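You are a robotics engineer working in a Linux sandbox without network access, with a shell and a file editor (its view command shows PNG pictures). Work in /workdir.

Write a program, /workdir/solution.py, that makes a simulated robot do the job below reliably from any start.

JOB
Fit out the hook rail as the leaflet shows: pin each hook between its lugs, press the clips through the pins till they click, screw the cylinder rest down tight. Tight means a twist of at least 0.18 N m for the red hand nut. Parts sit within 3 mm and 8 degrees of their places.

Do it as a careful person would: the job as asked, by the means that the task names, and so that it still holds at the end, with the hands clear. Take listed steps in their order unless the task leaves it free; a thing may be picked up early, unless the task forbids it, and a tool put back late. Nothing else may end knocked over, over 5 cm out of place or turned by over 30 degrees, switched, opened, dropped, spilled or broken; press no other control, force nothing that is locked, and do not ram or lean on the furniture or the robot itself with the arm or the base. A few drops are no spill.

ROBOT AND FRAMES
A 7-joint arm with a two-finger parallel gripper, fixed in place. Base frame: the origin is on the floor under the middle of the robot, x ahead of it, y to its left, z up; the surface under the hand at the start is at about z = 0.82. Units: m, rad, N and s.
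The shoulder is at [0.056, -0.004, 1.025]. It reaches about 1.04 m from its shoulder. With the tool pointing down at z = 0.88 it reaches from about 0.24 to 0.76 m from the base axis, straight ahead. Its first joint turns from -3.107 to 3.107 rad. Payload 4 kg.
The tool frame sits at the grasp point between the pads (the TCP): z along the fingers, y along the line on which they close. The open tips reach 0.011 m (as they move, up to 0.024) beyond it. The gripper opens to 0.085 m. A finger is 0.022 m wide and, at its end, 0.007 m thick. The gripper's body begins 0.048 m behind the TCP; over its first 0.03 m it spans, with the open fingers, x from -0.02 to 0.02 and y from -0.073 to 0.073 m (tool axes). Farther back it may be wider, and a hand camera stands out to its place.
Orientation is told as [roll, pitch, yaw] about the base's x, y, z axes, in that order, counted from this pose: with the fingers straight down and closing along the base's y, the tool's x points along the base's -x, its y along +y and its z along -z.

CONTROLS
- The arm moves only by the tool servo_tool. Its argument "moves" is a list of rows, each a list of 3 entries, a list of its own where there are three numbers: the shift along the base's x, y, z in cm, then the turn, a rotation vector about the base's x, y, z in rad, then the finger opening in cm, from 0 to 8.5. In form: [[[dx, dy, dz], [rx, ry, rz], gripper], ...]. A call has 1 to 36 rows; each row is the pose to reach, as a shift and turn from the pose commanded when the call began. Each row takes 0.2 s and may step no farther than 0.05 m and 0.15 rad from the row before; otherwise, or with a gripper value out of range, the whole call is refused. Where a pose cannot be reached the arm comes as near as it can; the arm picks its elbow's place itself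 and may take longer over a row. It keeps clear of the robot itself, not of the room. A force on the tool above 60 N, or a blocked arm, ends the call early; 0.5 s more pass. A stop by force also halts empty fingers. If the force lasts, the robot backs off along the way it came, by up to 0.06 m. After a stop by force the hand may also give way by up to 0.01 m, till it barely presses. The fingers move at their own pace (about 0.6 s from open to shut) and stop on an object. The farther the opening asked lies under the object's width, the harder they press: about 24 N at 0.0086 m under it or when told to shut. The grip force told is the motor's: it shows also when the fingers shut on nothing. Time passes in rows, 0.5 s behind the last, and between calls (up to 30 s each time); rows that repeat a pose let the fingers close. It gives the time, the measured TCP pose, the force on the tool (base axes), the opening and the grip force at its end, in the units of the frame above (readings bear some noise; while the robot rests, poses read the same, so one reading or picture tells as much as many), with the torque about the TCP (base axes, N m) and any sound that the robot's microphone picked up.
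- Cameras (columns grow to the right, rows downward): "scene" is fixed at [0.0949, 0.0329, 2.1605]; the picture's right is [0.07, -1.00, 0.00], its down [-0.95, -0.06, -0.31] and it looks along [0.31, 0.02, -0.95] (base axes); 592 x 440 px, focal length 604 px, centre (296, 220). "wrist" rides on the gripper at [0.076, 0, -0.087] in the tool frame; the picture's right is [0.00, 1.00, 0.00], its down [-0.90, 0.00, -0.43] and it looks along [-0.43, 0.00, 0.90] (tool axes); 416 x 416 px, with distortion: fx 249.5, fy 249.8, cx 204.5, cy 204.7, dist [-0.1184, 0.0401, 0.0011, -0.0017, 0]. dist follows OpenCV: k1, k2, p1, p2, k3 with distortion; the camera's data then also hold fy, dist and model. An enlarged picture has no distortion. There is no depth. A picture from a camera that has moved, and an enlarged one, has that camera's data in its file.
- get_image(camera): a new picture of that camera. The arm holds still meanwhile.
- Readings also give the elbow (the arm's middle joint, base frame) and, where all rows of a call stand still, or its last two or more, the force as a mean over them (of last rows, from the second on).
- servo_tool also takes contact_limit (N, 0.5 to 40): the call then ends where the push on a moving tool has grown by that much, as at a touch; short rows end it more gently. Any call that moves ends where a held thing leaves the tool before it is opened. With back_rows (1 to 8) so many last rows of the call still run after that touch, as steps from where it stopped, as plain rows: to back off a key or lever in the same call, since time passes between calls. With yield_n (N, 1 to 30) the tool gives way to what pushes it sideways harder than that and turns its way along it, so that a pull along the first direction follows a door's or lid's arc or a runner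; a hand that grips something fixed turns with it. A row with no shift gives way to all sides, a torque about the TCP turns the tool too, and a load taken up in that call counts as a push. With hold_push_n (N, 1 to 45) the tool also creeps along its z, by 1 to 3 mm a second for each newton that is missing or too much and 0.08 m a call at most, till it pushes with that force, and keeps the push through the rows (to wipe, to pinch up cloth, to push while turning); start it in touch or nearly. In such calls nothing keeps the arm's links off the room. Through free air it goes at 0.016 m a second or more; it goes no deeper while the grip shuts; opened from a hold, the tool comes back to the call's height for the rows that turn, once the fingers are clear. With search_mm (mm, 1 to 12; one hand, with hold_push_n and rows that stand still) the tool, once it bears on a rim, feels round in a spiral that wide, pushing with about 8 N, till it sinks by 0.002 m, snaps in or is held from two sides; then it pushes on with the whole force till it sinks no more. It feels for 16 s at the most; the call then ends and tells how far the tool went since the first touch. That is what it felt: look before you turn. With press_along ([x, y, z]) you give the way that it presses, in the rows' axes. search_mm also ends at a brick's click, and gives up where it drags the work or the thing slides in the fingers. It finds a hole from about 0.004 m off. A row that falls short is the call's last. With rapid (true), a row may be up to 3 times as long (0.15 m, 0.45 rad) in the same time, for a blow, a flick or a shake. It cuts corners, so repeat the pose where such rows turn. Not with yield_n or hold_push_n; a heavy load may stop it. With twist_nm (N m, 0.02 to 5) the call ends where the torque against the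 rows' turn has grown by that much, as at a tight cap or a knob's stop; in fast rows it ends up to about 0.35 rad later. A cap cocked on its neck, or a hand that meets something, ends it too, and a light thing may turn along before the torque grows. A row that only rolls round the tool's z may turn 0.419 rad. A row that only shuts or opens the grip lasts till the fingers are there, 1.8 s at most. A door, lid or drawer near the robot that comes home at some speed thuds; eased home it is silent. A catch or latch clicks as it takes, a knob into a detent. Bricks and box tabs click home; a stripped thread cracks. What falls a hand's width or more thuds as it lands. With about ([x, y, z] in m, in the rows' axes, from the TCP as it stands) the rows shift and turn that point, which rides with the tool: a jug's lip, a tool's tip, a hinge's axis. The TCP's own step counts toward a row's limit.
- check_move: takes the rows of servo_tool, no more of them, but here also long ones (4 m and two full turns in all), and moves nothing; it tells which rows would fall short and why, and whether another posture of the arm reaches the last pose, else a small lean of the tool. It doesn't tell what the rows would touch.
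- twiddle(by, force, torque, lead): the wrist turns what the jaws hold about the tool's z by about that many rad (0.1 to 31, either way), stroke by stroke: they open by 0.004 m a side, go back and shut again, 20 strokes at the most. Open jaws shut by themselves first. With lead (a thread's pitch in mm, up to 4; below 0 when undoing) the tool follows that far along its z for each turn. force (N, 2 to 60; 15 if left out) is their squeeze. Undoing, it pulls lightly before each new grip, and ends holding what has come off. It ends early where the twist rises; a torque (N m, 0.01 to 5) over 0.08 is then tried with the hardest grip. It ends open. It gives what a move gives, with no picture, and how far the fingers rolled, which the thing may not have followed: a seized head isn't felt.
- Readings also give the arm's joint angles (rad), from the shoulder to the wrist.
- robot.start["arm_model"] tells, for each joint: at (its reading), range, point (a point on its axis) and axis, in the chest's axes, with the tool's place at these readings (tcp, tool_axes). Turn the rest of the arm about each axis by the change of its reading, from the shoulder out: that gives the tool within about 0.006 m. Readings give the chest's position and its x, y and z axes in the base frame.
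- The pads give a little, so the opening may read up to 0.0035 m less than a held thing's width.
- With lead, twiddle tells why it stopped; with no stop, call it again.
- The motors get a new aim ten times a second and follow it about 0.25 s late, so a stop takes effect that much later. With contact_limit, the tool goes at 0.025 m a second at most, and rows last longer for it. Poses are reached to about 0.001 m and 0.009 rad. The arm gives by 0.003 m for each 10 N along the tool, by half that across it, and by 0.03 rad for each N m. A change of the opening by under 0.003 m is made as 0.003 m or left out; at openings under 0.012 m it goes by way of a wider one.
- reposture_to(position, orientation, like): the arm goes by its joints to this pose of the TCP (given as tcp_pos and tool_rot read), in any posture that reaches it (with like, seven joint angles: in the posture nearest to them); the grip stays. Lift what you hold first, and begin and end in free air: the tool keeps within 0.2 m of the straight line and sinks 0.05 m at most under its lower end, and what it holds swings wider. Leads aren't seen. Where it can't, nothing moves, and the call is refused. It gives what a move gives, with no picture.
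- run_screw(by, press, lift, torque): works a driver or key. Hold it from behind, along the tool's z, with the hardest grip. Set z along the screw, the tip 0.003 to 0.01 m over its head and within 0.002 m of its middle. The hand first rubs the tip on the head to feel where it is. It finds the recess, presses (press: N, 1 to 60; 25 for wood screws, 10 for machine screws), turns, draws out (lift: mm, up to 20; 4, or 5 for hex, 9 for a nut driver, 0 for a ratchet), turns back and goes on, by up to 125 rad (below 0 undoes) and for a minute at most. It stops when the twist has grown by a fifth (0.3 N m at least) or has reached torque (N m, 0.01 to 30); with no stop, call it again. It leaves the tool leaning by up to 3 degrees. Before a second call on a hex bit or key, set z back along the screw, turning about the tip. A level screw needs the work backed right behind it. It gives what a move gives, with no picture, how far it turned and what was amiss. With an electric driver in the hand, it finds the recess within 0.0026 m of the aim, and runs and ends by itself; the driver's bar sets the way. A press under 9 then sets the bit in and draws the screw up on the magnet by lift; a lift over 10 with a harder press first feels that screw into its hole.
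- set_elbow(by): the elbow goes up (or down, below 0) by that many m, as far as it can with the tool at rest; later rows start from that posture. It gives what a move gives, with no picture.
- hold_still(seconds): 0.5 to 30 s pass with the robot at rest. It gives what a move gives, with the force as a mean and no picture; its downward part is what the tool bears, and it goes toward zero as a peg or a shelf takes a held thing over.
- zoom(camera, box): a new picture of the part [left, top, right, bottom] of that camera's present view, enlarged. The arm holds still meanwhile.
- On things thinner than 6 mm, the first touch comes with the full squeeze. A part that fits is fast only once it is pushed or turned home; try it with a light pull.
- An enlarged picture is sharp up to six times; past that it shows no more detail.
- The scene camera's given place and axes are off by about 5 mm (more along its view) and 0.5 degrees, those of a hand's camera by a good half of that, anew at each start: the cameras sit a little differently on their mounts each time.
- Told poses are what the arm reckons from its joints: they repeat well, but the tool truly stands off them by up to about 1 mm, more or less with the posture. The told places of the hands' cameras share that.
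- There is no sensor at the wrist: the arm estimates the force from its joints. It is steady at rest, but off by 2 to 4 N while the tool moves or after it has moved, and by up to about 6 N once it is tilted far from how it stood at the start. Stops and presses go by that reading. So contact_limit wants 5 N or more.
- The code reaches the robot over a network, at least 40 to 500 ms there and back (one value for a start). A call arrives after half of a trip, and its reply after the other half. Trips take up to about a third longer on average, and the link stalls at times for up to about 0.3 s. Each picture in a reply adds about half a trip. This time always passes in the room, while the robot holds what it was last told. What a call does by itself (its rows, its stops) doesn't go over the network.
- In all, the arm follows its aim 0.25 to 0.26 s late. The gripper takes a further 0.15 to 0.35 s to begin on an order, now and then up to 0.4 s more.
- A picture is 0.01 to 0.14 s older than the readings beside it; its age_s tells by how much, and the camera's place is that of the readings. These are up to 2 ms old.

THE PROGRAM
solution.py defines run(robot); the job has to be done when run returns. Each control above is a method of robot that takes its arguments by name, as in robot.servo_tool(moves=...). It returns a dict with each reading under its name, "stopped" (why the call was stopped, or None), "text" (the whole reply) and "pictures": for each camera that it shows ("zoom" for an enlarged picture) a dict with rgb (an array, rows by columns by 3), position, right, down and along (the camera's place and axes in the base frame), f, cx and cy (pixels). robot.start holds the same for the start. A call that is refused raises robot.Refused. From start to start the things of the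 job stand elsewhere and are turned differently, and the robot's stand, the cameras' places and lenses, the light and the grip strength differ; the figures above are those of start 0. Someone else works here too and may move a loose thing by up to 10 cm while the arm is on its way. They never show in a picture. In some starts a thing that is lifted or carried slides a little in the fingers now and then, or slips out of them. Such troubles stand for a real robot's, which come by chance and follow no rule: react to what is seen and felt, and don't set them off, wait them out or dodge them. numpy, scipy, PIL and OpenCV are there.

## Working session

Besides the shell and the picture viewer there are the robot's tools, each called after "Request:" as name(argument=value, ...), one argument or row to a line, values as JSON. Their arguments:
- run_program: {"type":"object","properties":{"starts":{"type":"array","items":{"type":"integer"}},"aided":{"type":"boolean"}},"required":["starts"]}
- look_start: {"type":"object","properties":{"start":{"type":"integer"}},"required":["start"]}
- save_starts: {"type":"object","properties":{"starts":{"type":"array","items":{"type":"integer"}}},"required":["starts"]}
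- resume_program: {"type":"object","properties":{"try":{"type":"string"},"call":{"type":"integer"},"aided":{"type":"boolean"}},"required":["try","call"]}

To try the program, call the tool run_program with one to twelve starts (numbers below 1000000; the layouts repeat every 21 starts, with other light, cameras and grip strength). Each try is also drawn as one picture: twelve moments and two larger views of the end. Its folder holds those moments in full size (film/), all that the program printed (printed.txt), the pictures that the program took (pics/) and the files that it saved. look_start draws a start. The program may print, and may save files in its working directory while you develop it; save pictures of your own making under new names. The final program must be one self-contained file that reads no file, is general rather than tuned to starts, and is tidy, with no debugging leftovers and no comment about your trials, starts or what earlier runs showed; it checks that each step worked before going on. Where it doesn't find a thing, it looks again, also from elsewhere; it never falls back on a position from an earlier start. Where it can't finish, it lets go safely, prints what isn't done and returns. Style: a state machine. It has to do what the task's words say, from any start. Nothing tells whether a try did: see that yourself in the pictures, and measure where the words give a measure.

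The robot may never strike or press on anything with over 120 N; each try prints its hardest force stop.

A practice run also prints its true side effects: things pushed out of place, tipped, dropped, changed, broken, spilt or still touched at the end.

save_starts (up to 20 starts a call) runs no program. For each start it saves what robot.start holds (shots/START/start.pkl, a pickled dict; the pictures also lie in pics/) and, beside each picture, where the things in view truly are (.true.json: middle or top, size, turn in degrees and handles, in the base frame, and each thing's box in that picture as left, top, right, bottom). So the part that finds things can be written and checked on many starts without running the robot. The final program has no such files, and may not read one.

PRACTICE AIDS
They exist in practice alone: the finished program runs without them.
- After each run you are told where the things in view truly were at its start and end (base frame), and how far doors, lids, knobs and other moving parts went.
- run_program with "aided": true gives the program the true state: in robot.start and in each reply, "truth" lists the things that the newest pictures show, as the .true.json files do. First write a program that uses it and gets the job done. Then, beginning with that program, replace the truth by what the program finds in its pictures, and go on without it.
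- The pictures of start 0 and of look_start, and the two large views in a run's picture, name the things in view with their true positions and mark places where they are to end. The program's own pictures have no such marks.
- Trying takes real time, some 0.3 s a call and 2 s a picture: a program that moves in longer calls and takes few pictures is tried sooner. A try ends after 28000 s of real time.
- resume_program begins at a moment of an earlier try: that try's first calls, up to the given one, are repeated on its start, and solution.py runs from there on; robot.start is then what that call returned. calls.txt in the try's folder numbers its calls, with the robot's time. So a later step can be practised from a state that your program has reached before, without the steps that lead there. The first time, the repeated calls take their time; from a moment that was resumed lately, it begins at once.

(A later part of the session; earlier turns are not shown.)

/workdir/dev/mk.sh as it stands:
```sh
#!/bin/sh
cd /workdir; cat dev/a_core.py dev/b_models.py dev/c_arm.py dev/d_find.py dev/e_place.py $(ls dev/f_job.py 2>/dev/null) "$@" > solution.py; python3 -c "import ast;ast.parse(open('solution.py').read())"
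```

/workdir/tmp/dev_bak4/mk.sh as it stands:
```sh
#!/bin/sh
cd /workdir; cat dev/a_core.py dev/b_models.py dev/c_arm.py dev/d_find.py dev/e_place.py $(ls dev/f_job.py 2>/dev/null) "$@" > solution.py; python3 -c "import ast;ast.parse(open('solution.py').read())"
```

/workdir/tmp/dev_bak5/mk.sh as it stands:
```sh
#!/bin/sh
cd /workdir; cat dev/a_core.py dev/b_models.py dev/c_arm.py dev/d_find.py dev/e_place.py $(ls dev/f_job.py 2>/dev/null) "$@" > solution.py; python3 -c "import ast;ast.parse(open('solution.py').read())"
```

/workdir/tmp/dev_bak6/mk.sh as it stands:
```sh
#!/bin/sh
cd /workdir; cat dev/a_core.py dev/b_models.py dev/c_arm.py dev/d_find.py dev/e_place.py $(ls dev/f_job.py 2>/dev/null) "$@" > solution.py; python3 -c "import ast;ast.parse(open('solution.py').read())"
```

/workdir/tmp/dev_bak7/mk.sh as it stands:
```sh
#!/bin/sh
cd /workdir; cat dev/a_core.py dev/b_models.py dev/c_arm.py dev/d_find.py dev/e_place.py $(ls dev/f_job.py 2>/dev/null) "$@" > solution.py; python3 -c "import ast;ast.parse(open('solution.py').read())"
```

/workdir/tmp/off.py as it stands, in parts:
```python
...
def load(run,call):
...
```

```bash
cd /workdir; cat dev/b_models.py dev/d_find.py
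```

```text
# ---------------------------------------------------------------- the kit and the hand (mm)
# Rail: origin on the table under the stud, x to the right, y to the back. Hooks: origin in the eye, x along
# its hole, open toward -y. Pin: origin under the head, x toward the tip, the flat toward -z. Clip: origin at
# the straight leg's end, the wavy leg toward +y. Rest and nut: origin at the foot of the hole.

TABLE = 0.82
RAIL_TOP, PIN_LEVEL, STUD_TOP = 66.0, 79.0, 82.9
RAIL_END, SHELF_SIDE, SHELF_FRONT = 168.9, 19.9, -35.7
LUG_CENTRE, LUG_GAP, LUG_OUTER = 104.9, 6.95, 11.05
PIN_LENGTH, HEAD_LENGTH, HEAD_RADIUS, HEAD_FLAT, SHANK_RADIUS, CROSS_HOLE = 42.75, 9.8, 11.0, 6.95, 5.0, 30.75
REST_THICKNESS, NUT_HEIGHT = 3.9, 20.0


class Shape:
    """A model to find in pictures, and boxes (x0, x1, y0, y1, z0, z1, optionally a pose) to keep clear of."""

    def __init__(self, faces, boxes):
        self.model = Model(faces)
        limits = np.array([b[:6] for b in boxes], float).reshape(-1, 3, 2) * MM
        self.halves = np.abs(limits[..., 1] - limits[..., 0]) / 2
        self.boxes = np.array([(b[6] if len(b) > 6 else np.eye(4)) @ shift(*c) for b, c in zip(boxes, limits.mean(2))])


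def both_sides(boxes):
    return [*boxes, *((-b[1], -b[0], *b[2:]) for b in boxes)]


def rail_shape():
    top, c, gap, outer = RAIL_TOP, LUG_CENTRE, LUG_GAP, LUG_OUTER
    plate = [(-14.45, top), (16.55, top), (16.55, 91), (-6.1, 91), (-11.45, 88.6), (-14.45, 83.1)]
    hole = [arc(0, PIN_LEVEL, 5.55)]
    blocks = [(c - gap, c + gap, 13.55, 16.55, top, 90.99), (15.85, 19.55, -13.75, 13.75, top, 69.05),
              (135.9, 167.6, -49.7, 49.7, 0, 11.5), (135.8, 165.2, 16.2, 28.75, 11.5, 57.5),
              (135.8, 165.2, -28.75, -16.2, 11.5, 57.5)]
    half = prism(plate, 0, c - outer, c - gap, hole) + prism(plate, 0, c + gap, c + outer, hole)
    half += prism([(top, c + outer), (71.45, c + outer), (71.45, 124), (top, 131)], 1, -11, 11)
    half += [f for b in blocks for f in box(*b)]
    shelf = (-SHELF_SIDE, SHELF_SIDE, SHELF_FRONT, -16.35, 62.9, 65.65)
    tube = (arc(13.75, 63.05, 2.95, 0, 90, 4) + arc(-13.75, 63.05, 2.95, 90, 180, 4)
            + arc(-13.75, 37.05, 2.95, 180, 270, 4) + arc(13.75, 37.05, 2.95, 270, 360, 4))
    faces = (half + moved(half, mirror=True) + prism(tube, 0, -RAIL_END, RAIL_END) + box(*shelf)
             + lathe([(top, 4.03), (STUD_TOP - 1.4, 4.03), (STUD_TOP, 2.9)], 2))
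    blocks += [(c - outer, c - gap, -14.5, 16.6, top, 91), (c + gap, c + outer, -14.5, 16.6, top, 91),
               (c + outer, 124, -11, 11, top, 71.5), (124, 128, -11, 11, top, 70),
               (136, 167, -17, 17, 0, 35), (147, 156, -44, 44, 11, 15)]
    return Shape(faces, both_sides(blocks) + [shelf, (-RAIL_END, RAIL_END, -16.7, 16.7, 34, top), (-4, 4, -4, 4, top, STUD_TOP)])


def hook_shape(stem, strap, boxes):
    eye = [(stem + 4, 13), (9, 13), (13, 9), (13, -13), (-13, -13), (-13, 9), (-9, 13), (stem, 13)]
    return Shape(prism(eye + strap, 0, -6, 6, [arc(0, 0, 5.5)]), [(-6, 6, *b) for b in [(-13, 13, -13, 13), *boxes]])


def pin_shape():
    cut = np.degrees(np.arcsin(HEAD_FLAT / HEAD_RADIUS))
    faces = prism(arc(0, 0, HEAD_RADIUS, -cut, 180 + cut, 22), 0, -HEAD_LENGTH, 0)
    faces += lathe([(0, SHANK_RADIUS), (39, SHANK_RADIUS), (PIN_LENGTH, 3.1)], 0)
    ring = np.array(arc(CROSS_HOLE, 0, 2.25, n=12))
    mouth = np.c_[ring, np.sqrt(SHANK_RADIUS ** 2 - ring[:, 1] ** 2) + 0.05]
    faces += skin([mouth - (0, 0, 0.02), mouth]) + skin([mouth * (1, 1, -1), (mouth - (0, 0, 0.02)) * (1, 1, -1)])
    return Shape(faces, [(-HEAD_LENGTH, 0, -10.5, 10.5, -HEAD_FLAT, 10), (0, PIN_LENGTH, -4.5, 4.5, -4.5, 4.5)])


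LOOP = np.array([0, 9.45, 37.8])
CLIP_PATH = [(0, 0.4), (0, 37.8), *arc(*LOOP[1:], 9.45, 165, -45, 11), (10.6, 26.3), (3.4, 20.2), (6.0, 14.6), (6.4, 10.9),
             (4.8, 6.8), (7.8, 0.4)]


def rest_shape():
    plate = [(-15, -32.4), (15, -32.4), (15, 11), (11, 15), (-11, 15), (-15, 11)]
    band = arc(0, -182.4, 150, 66.3, 113.7, 17) + arc(0, -182.4, 147, 113.7, 66.3, 17)
    pieces = [(-12.6, 12.6, 146.6, 150, 0, 16, mm(y=-182.4) @ turn(Z * a * DEG)) for a in (-19, -9.5, 0, 9.5, 19)]
    return Shape(prism(plate, 2, 0, REST_THICKNESS, [arc(0, 0, 4.2)]) + prism(band, 2, 0, 15.9),
                 [(-15, 15, -32.4, 15, 0, REST_THICKNESS), *pieces])


def nut_shape():
    t = np.arange(48) * np.pi / 24
    lobes = 14.15 + np.cos(6 * t)
    rings = [np.c_[(lobes - d) * np.cos(t), (lobes - d) * np.sin(t), np.full(48, z)]
             for d, z in [(1.7, 8.2), (0.5, 8.7), (0, 9.9), (0, 18.3), (0.5, 19.5), (1.7, NUT_HEIGHT)]]
    faces = skin(rings) + lathe([(0, 8.3), (8.2, 8.3)], 2)
    faces += prism(arc(0, 0, 5.4), 2, NUT_HEIGHT, NUT_HEIGHT + 0.05, [arc(0, 0, 4.25)])
    return Shape(faces, [(-8, 8, -8, 8, 0, 8), *((-8, 8, -13.3, 13.3, 8, NUT_HEIGHT, turn(Z * a * DEG)) for a in (0, 60, 120))])


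BLOCK_BASE, POCKETS = 7.3, (33.0, -33.0)
CRADLES, SLOTS = (-55.0, 0.0), (-25.0, 31.0)


def pocket(x, y, outer, inner, low, high):
    """Faces and boxes of four walls round a point, given by their outer and inner half sizes."""
    (a, b), (c, d) = outer, inner
    faces = moved(prism(rectangle(-a, a, -b, b), 2, low, high, [rectangle(-c, c, -d, d)]), x, y)
    walls = [(c, a, -b, b), (-a, -c, -b, b), (-a, a, d, b), (-a, a, -b, -d)]
    return faces, [(*wall, low, high, mm(x, y)) for wall in walls]


def hook_block_shape():
    base = (-64.85, 64.85, -31.9, 31.9, 0, 7)
    faces, boxes = box(*base), [base]
    for x in POCKETS:
        sides, walls = pocket(x, 0, (14.8, 20), (7.3, 14.3), 7, 17.1)
        faces, boxes = faces + sides, boxes + walls
    return Shape(faces, boxes)


def pin_block_shape():
    base = (-84.9, 84.9, -54.9, 54.9, 0, BLOCK_BASE)
    faces, boxes = box(*base), [base]
    fork = [(7.3, -11.9), (23.7, -11.9), (23.7, -5.7), (17.7, -5.7), (17.7, 5.7), (23.7, 5.7), (23.7, 11.9), (7.3, 11.9)]
    for x in CRADLES:
        boxes += [(x - 11.7, x + 11.7, -30.2, -21.2, 7.3, 16)]
        faces += box(*boxes[-1])
        for y in (-12.2, 13.8):
            faces += moved(prism(fork, 1, y - 2.9, y + 2.9), x)
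            boxes += [(x - 11.9, x + 11.9, y - 2.9, y + 2.9, 7.3, 23.7)]
    for y in SLOTS:
        sides, walls = pocket(55, y, (10, 12), (1.9, 5.7), 7.3, 24.6)
        faces, boxes = faces + sides, boxes + walls
    return Shape(faces, boxes)


RAIL = rail_shape()
SHEET = turn(X * 60 * DEG)
LEAFLET = Shape([(apply(SHEET, loop) + (0, 0, 5), apply(SHEET, normal)) for loop, normal in box(-210, 210, 0, 297, -3, 0)],
                [(-215, 215, -2, 305, -60, 8, SHEET), (-215, 215, 20, 200, 0, 20)])
CYLINDER_HOOK = hook_shape(1, arc(-12.95, 59.9, 13.95, 0, 180, 9) + [(-26.9, 44), (-30.9, 44)]
                           + arc(-12.95, 59.9, 17.95, 180, 0, 9), [(1, 5, 13, 60), (-31, -27, 44, 60), (-31, 5, 60, 78)])
HOSE_HOOK = hook_shape(2, arc(-4, 29.85, 6, 0, 90, 4) + arc(-18, 45.9, 10.05, 270, 180, 4) + [(-28.05, 61.85), (-24, 61.85)]
                       + arc(-18, 45.9, 6, 180, 270, 4) + arc(-4, 29.85, 10, 90, 0, 4),
                       [(2, 6, 13, 36), (-26, 4, 35, 41), (-28, -24, 40, 62)])
PIN = pin_shape()
CLIP = Shape(wire(CLIP_PATH, 1.19), [(-1.2, 1.2, -1.2, 9, -0.5, 26), (-1.2, 1.2, -1.2, 19.9, 26, 48.5)])
REST, NUT = rest_shape(), nut_shape()
HOOK_BLOCK, PIN_BLOCK = hook_block_shape(), pin_block_shape()

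CAMERA = mm(76.2, 0, -86.0) @ turn(Z * 90 * DEG) @ turn(X * -25.5 * DEG)


def reach_of_tips(opening):
    """How far the finger tips reach beyond the TCP at an opening (both in mm)."""
    return np.sqrt(57.15 ** 2 - (opening / 2 - 4.9) ** 2) - 32.2


OPEN_PADS = Model([f for a, b, tip in [(42.63, 44.1, 8.1), (44.1, 49.25, 8.11)] for y in ((a, b), (-b, -a))
                   for f in box(-10.9, 10.9, *y, -25.6, tip)])


@lru_cache(maxsize=None)
def hand_shape(opening):
    """The hand in the tool frame at an opening in mm. The pads look 3.5 mm shorter than they reach."""
    w, tip = opening / 2, reach_of_tips(opening)

    def fingers(end):
        one = [(-11, 11, w, w + 6.6, tip - 37.5, end), (-8, 8, w + 6.6, w + 13.7, tip - 40.5, tip - 6.5),
               (-19.5, 19.5, min(w, 6 + w / 2), w + 15, -80, tip - 39.5), (-14, 14, w + 6, w + 35, tip - 63.5, tip - 38.5),
               (-14, 14, 20, 73, -95, tip - 61.5)]
        return one + [(*b[:2], -b[3], -b[2], *b[4:]) for b in one] + [(-20, 20, -40, 40, -78, -48)]

    behind = [(-38, 38, -42, 42, -135, -76), (38, 107, -18, 18, -127, -71), (-59, -38, -20, 20, -135, -78),
              (-42, 88, -48, 48, -200, -126), (-50, 50, -50, 50, -330, -200)]
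    return Shape([f for b in fingers(tip - 3.5) for f in box(*b)], fingers(tip) + behind)


# ---------------------------------------------------------------- finding things from above
# A finish tells how a thing's log colour differs from what lies round it; None stands for any difference.

WOOD, STEEL, RED, GOLD, PAPER = np.array([[11, -11, 0], [-5, 0, 5], [2.2, -2.2, 0], [3, 1, -4], [-7, 0, 7]])


def covered(view, solids):
    """The pixels that the hand and the given solids (model, pose) cover."""
    mask = np.zeros(view.rgb.shape[:2], np.uint8)
    for model, T in [*view.occluders, *solids]:
        for triangle in np.clip(view.project(apply(T, model.corners)), -2e4, 2e4).round().astype(np.int32):
            cv2.fillConvexPoly(mask, triangle, 1)
    return cv2.dilate(mask, np.ones((3, 3), np.uint8)) > 0


def rim_pairs(model, lie, count=36):
    """Pairs of points just inside and outside the outline of a lying model, seen from above."""
    reach = np.clip(model.radius / 14, 2.5 * MM, 12 * MM)
    up = lie[2, :3]
    eye = model.centre + up * 5 + 0.01
    points, along, _ = model.edge_points(eye, model.radius / 60)
    across = unit(np.cross(along, up))
    points, across = np.vstack([points, points]), np.vstack([across, -across])
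    seen = ~model.hides(eye, points + up * 0.5 * MM)

    def within(distance):
        return model.hides(eye, points + across * distance + unit(points - eye) * 0.5)

    rim = np.flatnonzero(seen & within(-0.8 * MM) & ~within(0.6 * MM) & ~within(reach))
    depth = np.where(within(-reach) & within(-reach * 1.5), reach, 1.2 * MM)
    rim = rim[np.linspace(0, len(rim) - 1, count).astype(int)]
    return apply(lie, np.array([points - across * depth[:, None], points + across * reach])[:, rim]), reach


def search(view, model, lie, finish, hidden, count=3):
    """Likely poses, best first, of a model that lies on the table as `lie` does: a list of (score, pose)."""
    pairs, reach = rim_pairs(model, lie)
    middle = apply(lie, model.centre) * (1, 1, 0)
    pairs = (pairs - middle + Z * TABLE).astype(np.float32)
    pixel = view.pixel(view.on_level(view.size / 2, TABLE))
    step = max(reach, 1.5 * pixel)
    yaws = np.arange(0, 2 * np.pi, min(1.5 * step / model.radius, 20 * DEG))
    grid = np.mgrid[0:view.size[0]:step / pixel, 0:view.size[1]:step / pixel].reshape(2, -1).T
    grid = grid[view.ray(grid)[:, 2] < -0.5]
    spots = view.on_level(grid, TABLE + apply(lie, model.centre)[2])[:, :2]
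    axes = view.pose[:3, :3].astype(np.float32)

    def rate(trials, image, points):
        c, s = np.cos(trials[:, 2:, None]), np.sin(trials[:, 2:, None])
        x = c * points[..., 0] - s * points[..., 1] + trials[:, :1, None] - np.float32(view.eye[0])
        y = s * points[..., 0] + c * points[..., 1] + trials[:, 1:2, None] - np.float32(view.eye[1])
        z = points[..., 2] - np.float32(view.eye[2])
        u, v, depth = (x * a[0] + y * a[1] + z * a[2] for a in axes.T)
        column, row = (np.clip(q / depth * view.f + float(o) + 1.5, 0, n + 1).astype(np.int32)
                       for q, o, n in zip((u, v), view.centre, view.size))
        values = image[row, column]
        return np.nan_to_num(np.clip(values[:, 0] - values[:, 1], 0, 1), nan=0.3).mean(1)

    if finish is None:
        change = view.tone - np.log(cv2.medianBlur(view.rgb, int(20 * MM / pixel) * 2 + 1).astype(np.float32) + 25)
        likeness = np.minimum(np.hypot(change.mean(2) / 0.17, (change[..., 0] - change[..., 2]) / 0.1), 1.5)
    else:
        likeness = view.tone @ finish.astype(np.float32)
    soft, sharp = (np.pad(np.where(hidden, np.nan, cv2.GaussianBlur(likeness, (0, 0), blur)), 1, constant_values=np.nan)
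                   for blur in (0.35 * step / pixel, 0.4))
    trials = np.c_[np.tile(spots, (len(yaws), 1)), np.repeat(yaws, len(spots))].astype(np.float32)
    scores = np.concatenate([rate(part, soft, pairs[:, ::3]) for part in np.array_split(trials, len(yaws))])
    trials = trials[np.argsort(-scores)[:6000]]
    trials = trials[np.argsort(-rate(trials, soft, pairs))[:300]]
    random, size = np.random.default_rng(0), np.array([step, step, step / model.radius])
    for share in (0.5, 0.4, 0.3, 0.2, 0.1):
        moves = random.normal(size=(len(trials), 16, 3)) * size * share
        moves[:, 0] = 0
        near = (trials[:, None] + moves).astype(np.float32)
        scores = rate(near.reshape(-1, 3), sharp, pairs).reshape(len(trials), -1)
        trials, scores = near[np.arange(len(near)), scores.argmax(1)], scores.max(1)
    found = []
    while len(found) < count and scores.max() > 0.45:
        x, y, yaw = best = trials[scores.argmax()].astype(float)
        found.append((float(scores.max()), placed(x, y, TABLE, yaw) @ shift(*-middle) @ lie))
        scores[(np.linalg.norm(trials[:, :2] - best[:2], axis=1) < model.radius / 2) & (np.cos(trials[:, 2] - yaw) > 0)] = 0
    return found


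# ---------------------------------------------------------------- finding a thing that has fallen anyhow

def edge_maps(tone):
    """The steps in a picture across each of eight directions."""
    maps, (v, u) = [], np.mgrid[-5:6, -5:6]
    for a in np.arange(8) * np.pi / 8:
        across, along = u * np.cos(a) + v * np.sin(a), v * np.cos(a) - u * np.sin(a)
        kernel = across * np.exp(-across ** 2 / 1.3 - along ** 2 / 9)
        maps.append(contrast(cv2.filter2D(tone, -1, 2 * kernel / (kernel * across).sum())))
    return np.array(maps)


def new_edges(view, earlier, hidden, size):
    """Where a picture has edges that an earlier one from the same place had not: (length, pixel), longest first."""
    pixels = np.stack(np.meshgrid(*(np.arange(n) for n in view.size)), -1)
    old = edge_maps(sample(earlier.tone, earlier.project(view.on_level(pixels, TABLE + 20 * MM))))
    gain = (edge_maps(view.tone) - 1.4 * np.array([cv2.dilate(m, np.ones((5, 5), np.uint8)) for m in old])).max(0)
    fresh = np.clip(gain / 0.03 - 0.7, 0, 1) * (~hidden & view.inside(pixels, 8))
    pixel = view.pixel(view.on_level(view.size / 2, TABLE))
    blur = size / pixel / 2
    length, found = cv2.GaussianBlur(fresh, (0, 0), blur, borderType=cv2.BORDER_CONSTANT) * 2 * blur ** 2 * pixel, []
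    while len(found) < 3 and length.max() > 6 * MM:
        peak = np.unravel_index(length.argmax(), length.shape)[::-1]
        found.append((length.max(), np.array(peak)))
        length[np.linalg.norm(pixels - peak, axis=2) < 3 * blur] = 0
    return found


def explain(view, solids):
    """Marks the edges in a picture that belong to known solids, so that no other thing is matched with them."""
    marks = np.zeros(view.rgb.shape[:2], np.float32)
    for model, T in solids:
        others = [solid for solid in solids if solid[1] is not T]
        fit = Fit([view], model, T, spread(0.8, 0.8, 0.8, 0.2, 0.2, 0.4), others, 30, 2)
        for pixel in Outline(view, model, fit.pose, others, 2).pixels:
            cv2.circle(marks, pixel.round().astype(int).tolist(), 2, 1.0, -1)
    view.explained = marks


def cell_of(model):
    return max(model.radius / 12, 2 * MM)


@lru_cache(maxsize=None)
def sides_of(model, count=200, each=48):
    """Directions all round a model; for each, points on the edges seen from there, their ways, and the edges' length."""
    k = np.arange(count) + 0.5
    height, angle = 1 - 2 * k / count, k * np.pi * (3 - np.sqrt(5))
    directions, sides = np.c_[np.sqrt(1 - height ** 2)[:, None] * np.c_[np.cos(angle), np.sin(angle)], height], []
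    for direction in directions:
        eye = model.centre + direction * 0.22
        points, along, rim = model.edge_points(eye, model.radius / 40)
        seen = ~model.hides(eye, points) & (np.abs(along @ direction) < 0.95)
        points, along, rim = points[seen], along[seen], rim[seen]
        flat, way = np.cross(points, direction), unit(np.cross(along, direction))
        crowd = (np.linalg.norm(flat[:, None] - flat, axis=2) < 1.5 * cell_of(model)) & (np.abs(way @ way.T) > 0.9)
        weight = (0.5 + 0.5 * rim) / np.maximum(crowd.sum(1), 2 * cell_of(model) / (model.radius / 40))
        chosen = np.searchsorted(np.cumsum(weight), (np.arange(each) + 0.5) / each * weight.sum())
        sides.append((points[chosen] - model.centre, along[chosen], weight.sum()))
    return directions, *(np.array(column) for column in zip(*sides))


def attitudes(views, model, point, count=16):
    """Likely poses of a model near a point, however it is turned, by its edges in several pictures."""
    directions, points, ways, lengths = sides_of(model)
    ups = Rotation.from_rotvec(unit(np.cross(directions, Z)) * np.arccos(directions[:, 2:])).as_matrix()
    cell = cell_of(model)
    span = np.arange(-12, 13) * cell
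    centres = point + np.stack(np.meshgrid(span, span, span), -1).reshape(-1, 3)
    centres = centres[centres[:, 2] > TABLE - cell]

    def rater(view):
        """A function that scores rotations of the model, at all the centres, in one picture."""
        maps, size = edge_maps(view.tone), cell / view.pixel(point)
        crests = maps > 0.88 * cv2.dilate(maps.max(0), np.ones((3, 3), np.uint8))
        maps = [cv2.resize(cv2.dilate(m, np.ones((max(int(1.6 * size), 1),) * 2, np.uint8)), None, fx=1 / size, fy=1 / size,
                           interpolation=cv2.INTER_AREA) for m in strength_of(maps) * crests * (1 - 0.8 * view.explained)]
        moves = ((view.project(centres) - view.project(point)) / size).round().astype(int)
        reach = np.abs(moves).max()
        maps = np.pad(np.array(maps) * 100, ((0, 0), (reach + 1,) * 2, (reach + 1,) * 2), constant_values=30).astype(np.int16)
        windows = np.lib.stride_tricks.sliding_window_view(maps, (2 * reach + 1,) * 2, (1, 2))

        def rate(R):
            side = (unit(view.eye - point) @ R @ directions.T).argmax(1)
            places = point + points[side] @ R.transpose(0, 2, 1)
            pixels = view.project(places)
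            tangent = view.project(places + ways[side] @ R.transpose(0, 2, 1) * 0.1 * MM) - pixels
            bins = np.round(np.arctan2(-tangent[..., 0], tangent[..., 1]) / np.pi * 8).astype(int) % 8
            cells = np.clip((pixels + 0.5) // size + 1, 0, np.array(windows.shape[2:0:-1]) - 1).astype(int)
            total = sum(windows[bins[:, k], cells[:, k, 1], cells[:, k, 0]] for k in range(bins.shape[1]))
            share = total / np.float32(100 * bins.shape[1]) - np.float32(0.3)
            return (share * lengths[side, None, None].astype(np.float32))[:, moves[:, 1] + reach, moves[:, 0] + reach]

        return rate

    raters, rated = [rater(view) for view in views], []
    for yaw in range(0, 360, 12):
        R = turn(Z * yaw * DEG)[:3, :3] @ ups
        scores = sum(rate(R) for rate in raters)
        depths = (R[:, 2] @ (model.points - model.centre).T).min(1)
        scores[centres[:, 2] < TABLE - 1.5 * cell - depths[:, None]] = -np.inf
        rated += zip(scores.max(1), centres[scores.argmax(1)], Rotation.from_matrix(R).as_rotvec())
    corners, found = cKDTree(model.points), []
    for _, centre, rotation in sorted(rated, key=lambda entry: -entry[0])[:600]:
        T = shift(*centre) @ turn(rotation) @ shift(*-model.centre)
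        if all(corners.query(apply(inv(S) @ T, model.points[::3]))[0].max() > model.radius / 4 for S in found):
            found.append(T)
            if len(found) == count:
                break
    return found


# ---------------------------------------------------------------- things, and keeping clear of them

def lowest(shape, T):
    return apply(T, shape.model.points)[:, 2].min()


def lying(shape, pitch=0, roll=0):
    """The pose of a shape that is turned by so many degrees and then rests on the level zero."""
    T = turn(Y * pitch * DEG) @ turn(X * roll * DEG)
    return shift(z=-lowest(shape, T)) @ T


class Thing:
    """Something on the table.

    lies are the ways it can rest on the table, and rests the groups of ways in which it may be put down to be taken
    anew, best first. homes are its places in its holder, and pose is where it is (None while that is not known).
    """

    def __init__(self, name, shape, finish=None, lies=(np.eye(4),), rests=([np.eye(4)],), holder=None, homes=(), pose=None):
        self.name, self.shape, self.finish, self.lies, self.rests = name, shape, finish, lies, rests
        self.holder, self.homes = holder, homes
        self.pose, self.last_seen = pose, None
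        self.misses = []
        self.fitted = False

    @property
    def centre(self):
        return apply(self.pose, self.shape.model.centre)

    def lose(self):
        if self.pose is not None:
            self.last_seen, self.pose = self.centre, None


class Obstacles:
    def __init__(self, things, floor=TABLE):
        self.floor = floor
        self.boxes = np.concatenate([np.zeros((0, 4, 4))] + [t.pose @ t.shape.boxes for t in things])
        self.halves = np.concatenate([np.zeros((0, 3))] + [t.shape.halves for t in things])
        self.extents = (np.abs(self.boxes[:, :3, :3]) * self.halves[:, None]).sum(2)

    def first_hit(self, eye, ray):
        """Where a ray meets the obstacles or else the floor."""
        start, way = (np.einsum("ni,nij->nj", v, self.boxes[:, :3, :3]) for v in (eye - self.boxes[:, :3, 3], ray[None]))
        ends = np.sort([(side * self.halves - start) / (way + 1e-12) for side in (-1, 1)], axis=0)
        near, far = ends[0].max(1), ends[1].min(1)
        return eye + ray * min([(self.floor - eye[2]) / ray[2], *near[near < far]])

    def clearance(self, shape, T, floor=None, far=20 * MM):
        """How far a shape keeps from the obstacles and above a floor, up to `far`; below zero where it cuts them."""
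        boxes = T @ shape.boxes
        extents = (np.abs(boxes[:, :3, :3]) * shape.halves[:, None]).sum(2)
        least = min(far, (boxes[:, 2, 3] - extents[:, 2]).min() - (self.floor if floor is None else floor))
        apart = self.boxes[:, :3, 3] - boxes[:, None, :3, 3]
        i, j = np.nonzero((np.abs(apart) < extents[:, None] + self.extents + far).all(2))
        if not len(i):
            return least
        A, B = boxes[i, :3, :3], self.boxes[j, :3, :3]
        a, b = A.transpose(0, 2, 1), B.transpose(0, 2, 1)
        axes = unit(np.concatenate([a, b, np.cross(a[:, :, None], b[:, None]).reshape(-1, 9, 3)], 1))
        gaps = (np.abs(axes @ apart[i, j, :, None]) - np.abs(axes @ A) @ shape.halves[i, :, None]
                - np.abs(axes @ B) @ self.halves[j, :, None])
        return min(least, np.where(np.linalg.norm(axes, axis=2) > 0.5, gaps[..., 0], -1).max(1).min())
```

```bash
cd /workdir; dev/mk.sh; awk 'length>125 {print FILENAME": "FNR": "length}' dev/[a-f]_*.py | wc -l; awk 'length>130 {print FILENAME":"FNR": "$0}' dev/[a-f]_*.py; python3 -m pyflakes solution.py 2>&1 | head; python3 - <<'E'
import glob,json
for n in range(21):
    fs=glob.glob(f'shots/{n}/pics/000_scene*.true.json')+glob.glob(f'shots/{n}/*scene*.true.json')
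    if not fs: print(n,'none'); continue
    t=json.load(open(fs[0]))
    t=t if isinstance(t,list) else t.get('things',t)
    print(n,[ (x.get('name'),x.get('middle') or x.get('top')) for x in t if 'rail' in x.get('name','')][:1])
E
```

```text
35
dev/e_place.py:26:         self.hooks = [Thing(name, shape, None, [lying(shape, pitch) for pitch in (0, 90, -90)], [[np.eye(4)], sides], self.blocks[0], pockets)
dev/e_place.py:31:         self.clips = [Thing(f"{side} clip", CLIP, GOLD, [lying(CLIP, 90), lying(CLIP, -90)], [[], sides[1:], [], sides[:1]], self.blocks[1], slots)
dev/e_place.py:93:             for across in [[(B, True)]] + [[(upright(A, r), False), (upright(B, r), True), (B, False)] for r in (0.54, 0.62, 0.47)]:
dev/e_place.py:307:         fits = [(Fit(views, hook.shape.model, thing.pose @ turn(way), covariance(sigma, shift(*hook.shape.model.centre)), others), hook)
dev/e_place.py:323:             rolls = [Fit(views, model, fit.pose @ turn(X * roll * DEG), covariance(spread(1.5, 1.5, 2, 10, 3, 2), middle), others, 40, 2)
dev/e_place.py:325:             fit = Fit(views, model, max(rolls, key=lambda f: f.quality).pose, covariance(spread(1, 1, 1, 6, 2, 2), middle), others)
dev/e_place.py:381:                   and (then[t] is None or t.pose is None or np.linalg.norm(offset(then[t], t.pose) / spread(5, 5, 5, 9, 9, 9)) > 1)]
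dev/f_job.py:68:     grasps = [Grasp(*loop, 0.7 * (way > 0) + abs(lean - 10) / 25 + (15 - depth) / 2, 90 - 90 * way, 0, lean * way, -side * way, depth)
dev/f_job.py:223:         brinks += [(self.rail, corner(side * SHELF_SIDE, SHELF_FRONT, RAIL_TOP, side * a - 90)) for side in (-1, 1) for a in (35, 45, 55)]
dev/f_job.py:246:             return [Goal(spot @ turn(Z * a * DEG) @ lie, 10, cost=REGRASP * regrasps, leads_on=leads_on) for a in range(0, 360, 30)]
dev/f_job.py:408:         beyond = 0 if goal.way[2] > -0.5 and not goal.final else 6 if self.part in [*self.pins, *self.hooks] and goal.final else 3.5
dev/f_job.py:603:             if np.linalg.norm(offset(before, self.pose @ self.hold) / spread(4, 4, 4, 6, 6, 6)) < 1 and self.choose_goal([self.goal]):
python3.13: No module named pyflakes
0 []
1 []
2 []
3 []
4 []
5 []
6 []
7 []
8 []
9 []
10 []
11 []
12 []
13 []
14 []
15 []
16 []
17 []
18 []
19 []
20 none
```

```bash
cd /workdir; python3 - <<'E'
import glob,json
for n in range(20):
    fs=glob.glob(f'shots/{n}/pics/000_scene*.true.json')+glob.glob(f'shots/{n}/*scene*.true.json')
    t=json.load(open(fs[0]))
    if n==0: print(str(t)[:900])
    t=t if isinstance(t,list) else t.get('things',t)
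    print(n,[ (x.get('middle') or x.get('top')) for x in t][:4])
E
awk 'length>125 {print FILENAME":"FNR": "$0}' dev/[a-f]_*.py
```

```text
{'time_s': 0.0, 'things': [{'name': 'cylinder hook', 'centre': [0.533, 0.349, 0.873], 'size': [0.012, 0.044, 0.091], 'yaw': -122.0, 'tilt': 0, 'foot_top_z': [0.828, 0.919], 'box': [155, 189, 178, 208]}, {'name': 'clevis pin', 'centre': [0.609, -0.145, 0.845], 'size': [0.053, 0.022, 0.017], 'yaw': 5.0, 'tilt': 2, 'foot_top_z': [0.836, 0.854], 'box': [381, 175, 391, 198]}, {'name': 'hose hook', 'centre': [0.569, 0.404, 0.865], 'size': [0.012, 0.041, 0.075], 'yaw': -122.0, 'tilt': 0, 'foot_top_z': [0.828, 0.903], 'box': [133, 177, 156, 193]}, {'name': 'clevis pin', 'centre': [0.614, -0.2, 0.845], 'size': [0.053, 0.022, 0.017], 'yaw': 5.0, 'tilt': 2, 'foot_top_z': [0.836, 0.854], 'box': [405, 175, 415, 198]}, {'name': 'cylinder rest', 'centre': [0.454, 0.074, 0.828], 'size': [0.121, 0.063, 0.016], 'yaw': 58.0, 'tilt': 0, 'foot_top_z': [0.82, 0.836], 'box': [272, 221, 316, 261]}, {'name': 'hi
0 [None, None, None, None]
1 [None, None, None, None]
2 [None, None, None, None]
3 [None, None, None, None]
4 [None, None, None, None]
5 [None, None, None, None]
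6 [None, None, None, None]
7 [None, None, None, None]
8 [None, None, None, None]
9 [None, None, None, None]
10 [None, None, None, None]
11 [None, None, None, None]
12 [None, None, None, None]
13 [None, None, None, None]
14 [None, None, None, None]
15 [None, None, None, None]
16 [None, None, None, None]
17 [None, None, None, None]
18 [None, None, None, None]
19 [None, None, None, None]
dev/a_core.py:295:             top = top * (1 - 0.75 * sample(self.view.explained, self.pixels[:, None] + place[..., None] * self.normal[:, None]))
dev/b_models.py:48:     return Shape(faces, both_sides(blocks) + [shelf, (-RAIL_END, RAIL_END, -16.7, 16.7, 34, top), (-4, 4, -4, 4, top, STUD_TOP)])
dev/b_models.py:86:     return Shape(faces, [(-8, 8, -8, 8, 0, 8), *((-8, 8, -13.3, 13.3, 8, NUT_HEIGHT, turn(Z * a * DEG)) for a in (0, 60, 120))])
dev/c_arm.py:44:         return max(0, (q[0] - MAST) / 0.6, (0.13 - q[1]) / 0.1, (0.8 - q[3]) / 0.45, (0.25 - spare[3]) / 0.2, abs(q[4]) - 0.8,
dev/c_arm.py:169:             if np.linalg.norm(np.cross(miss, way)) < tolerance * MM and np.linalg.norm(offset(self.pose, goal)[3:]) < 0.8 * DEG:
dev/c_arm.py:201:         self.call("reposture_to", position=(goal[:3, 3] - self.bias).tolist(), orientation=angles.tolist(), like=like.tolist())
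dev/d_find.py:166:         maps = np.pad(np.array(maps) * 100, ((0, 0), (reach + 1,) * 2, (reach + 1,) * 2), constant_values=30).astype(np.int16)
dev/e_place.py:26:         self.hooks = [Thing(name, shape, None, [lying(shape, pitch) for pitch in (0, 90, -90)], [[np.eye(4)], sides], self.blocks[0], pockets)
dev/e_place.py:31:         self.clips = [Thing(f"{side} clip", CLIP, GOLD, [lying(CLIP, 90), lying(CLIP, -90)], [[], sides[1:], [], sides[:1]], self.blocks[1], slots)
dev/e_place.py:40:         return [t for t in [self.rail, self.leaflet, *self.loose] if t.pose is not None and t is not self.held and t not in but]
dev/e_place.py:78:                 if self.kinematics.strain(P) < most and self.room(obstacles, P, floor) > wide + 1 * MM and free(P, T, margin):
dev/e_place.py:93:             for across in [[(B, True)]] + [[(upright(A, r), False), (upright(B, r), True), (B, False)] for r in (0.54, 0.62, 0.47)]:
dev/e_place.py:153:                 hidden = np.any([m.hides(apply(inv(T), eye), apply(inv(T), points)) for m, T in solids] + [0 * points[:, 0]], 0)
dev/e_place.py:159:         return self.view(centre, half) if self.stand_at(T for _, T in sorted(options, key=lambda option: option[0])) else None
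dev/e_place.py:250:         rivals = [t.centre for t in self.around(thing) if t.shape is thing.shape or (thing in self.hooks and t in self.hooks)]
dev/e_place.py:266:             fits = [(score, Fit([view], model, T, sigma, self.solids(T[:3, 3], thing), 30, 2)) for score, T in guesses if new(T)]
dev/e_place.py:288:         second = min((first + k * np.pi / 2 for k in (-1, 1)), key=lambda s: abs(wrap(s - self.kinematics.bearing(thing.centre))))
dev/e_place.py:307:         fits = [(Fit(views, hook.shape.model, thing.pose @ turn(way), covariance(sigma, shift(*hook.shape.model.centre)), others), hook)
dev/e_place.py:323:             rolls = [Fit(views, model, fit.pose @ turn(X * roll * DEG), covariance(spread(1.5, 1.5, 2, 10, 3, 2), middle), others, 40, 2)
dev/e_place.py:325:             fit = Fit(views, model, max(rolls, key=lambda f: f.quality).pose, covariance(spread(1, 1, 1, 6, 2, 2), middle), others)
dev/e_place.py:381:                   and (then[t] is None or t.pose is None or np.linalg.norm(offset(then[t], t.pose) / spread(5, 5, 5, 9, 9, 9)) > 1)]
dev/f_job.py:68:     grasps = [Grasp(*loop, 0.7 * (way > 0) + abs(lean - 10) / 25 + (15 - depth) / 2, 90 - 90 * way, 0, lean * way, -side * way, depth)
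dev/f_job.py:150:         hooks = [hook_grasps((0, -8, 68), (27, 18), [((0, -13, 52), 35.9, 0), ((0, 3, 28), 4, 0)], [(0, 3, 35), (0, -13, 72)]),
dev/f_job.py:151:                  hook_grasps((0, -5, 37), (21, 11), [((0, -26, 55), 4, 0), ((0, -11, 38), 4, 90)], [(0, -8, 37), (0, -26, 54)])]
dev/f_job.py:209:         spots = [placed(*(self.rail.pose @ mm(x, y))[:2, 3], TABLE, 0) for x in range(-280, 281, 40) for y in (-110, -150, -190)]
dev/f_job.py:215:         """Goals at which a clip lies flat on the rail or on a block's base, its loop out in the air for the pads to get round.
dev/f_job.py:223:         brinks += [(self.rail, corner(side * SHELF_SIDE, SHELF_FRONT, RAIL_TOP, side * a - 90)) for side in (-1, 1) for a in (35, 45, 55)]
dev/f_job.py:246:             return [Goal(spot @ turn(Z * a * DEG) @ lie, 10, cost=REGRASP * regrasps, leads_on=leads_on) for a in range(0, 360, 30)]
dev/f_job.py:254:             goals += [Goal(seat.pose @ turn(Z * a * DEG), run, seat.way, REGRASP / 2) for a in (-20, 20) if not self.engaged()]
dev/f_job.py:286:                 return strain + (slant_of(T) / (40 * DEG)) ** 2 + 0.5 * max(2.5 - free / MM, 0) + 0.3 * (gap < width + 10), gap
dev/f_job.py:300:                     goal.leads_on = bool(self.best_grasp(goal.landing, [g for g in self.goals if g.cost < goal.cost - 4], True))
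dev/f_job.py:408:         beyond = 0 if goal.way[2] > -0.5 and not goal.final else 6 if self.part in [*self.pins, *self.hooks] and goal.final else 3.5
dev/f_job.py:436:         fits = [Fit([view], model, view.tool @ hold, covariance(sigma, inv(hold) @ down), others, 60) for hold, sigma in holds]
dev/f_job.py:603:             if np.linalg.norm(offset(before, self.pose @ self.hold) / spread(4, 4, 4, 6, 6, 6)) < 1 and self.choose_goal([self.goal]):
dev/f_job.py:652:         """Presses a clip that slid in the fingers from above, with the fingertips astride its loop, toward the straight leg."""
```

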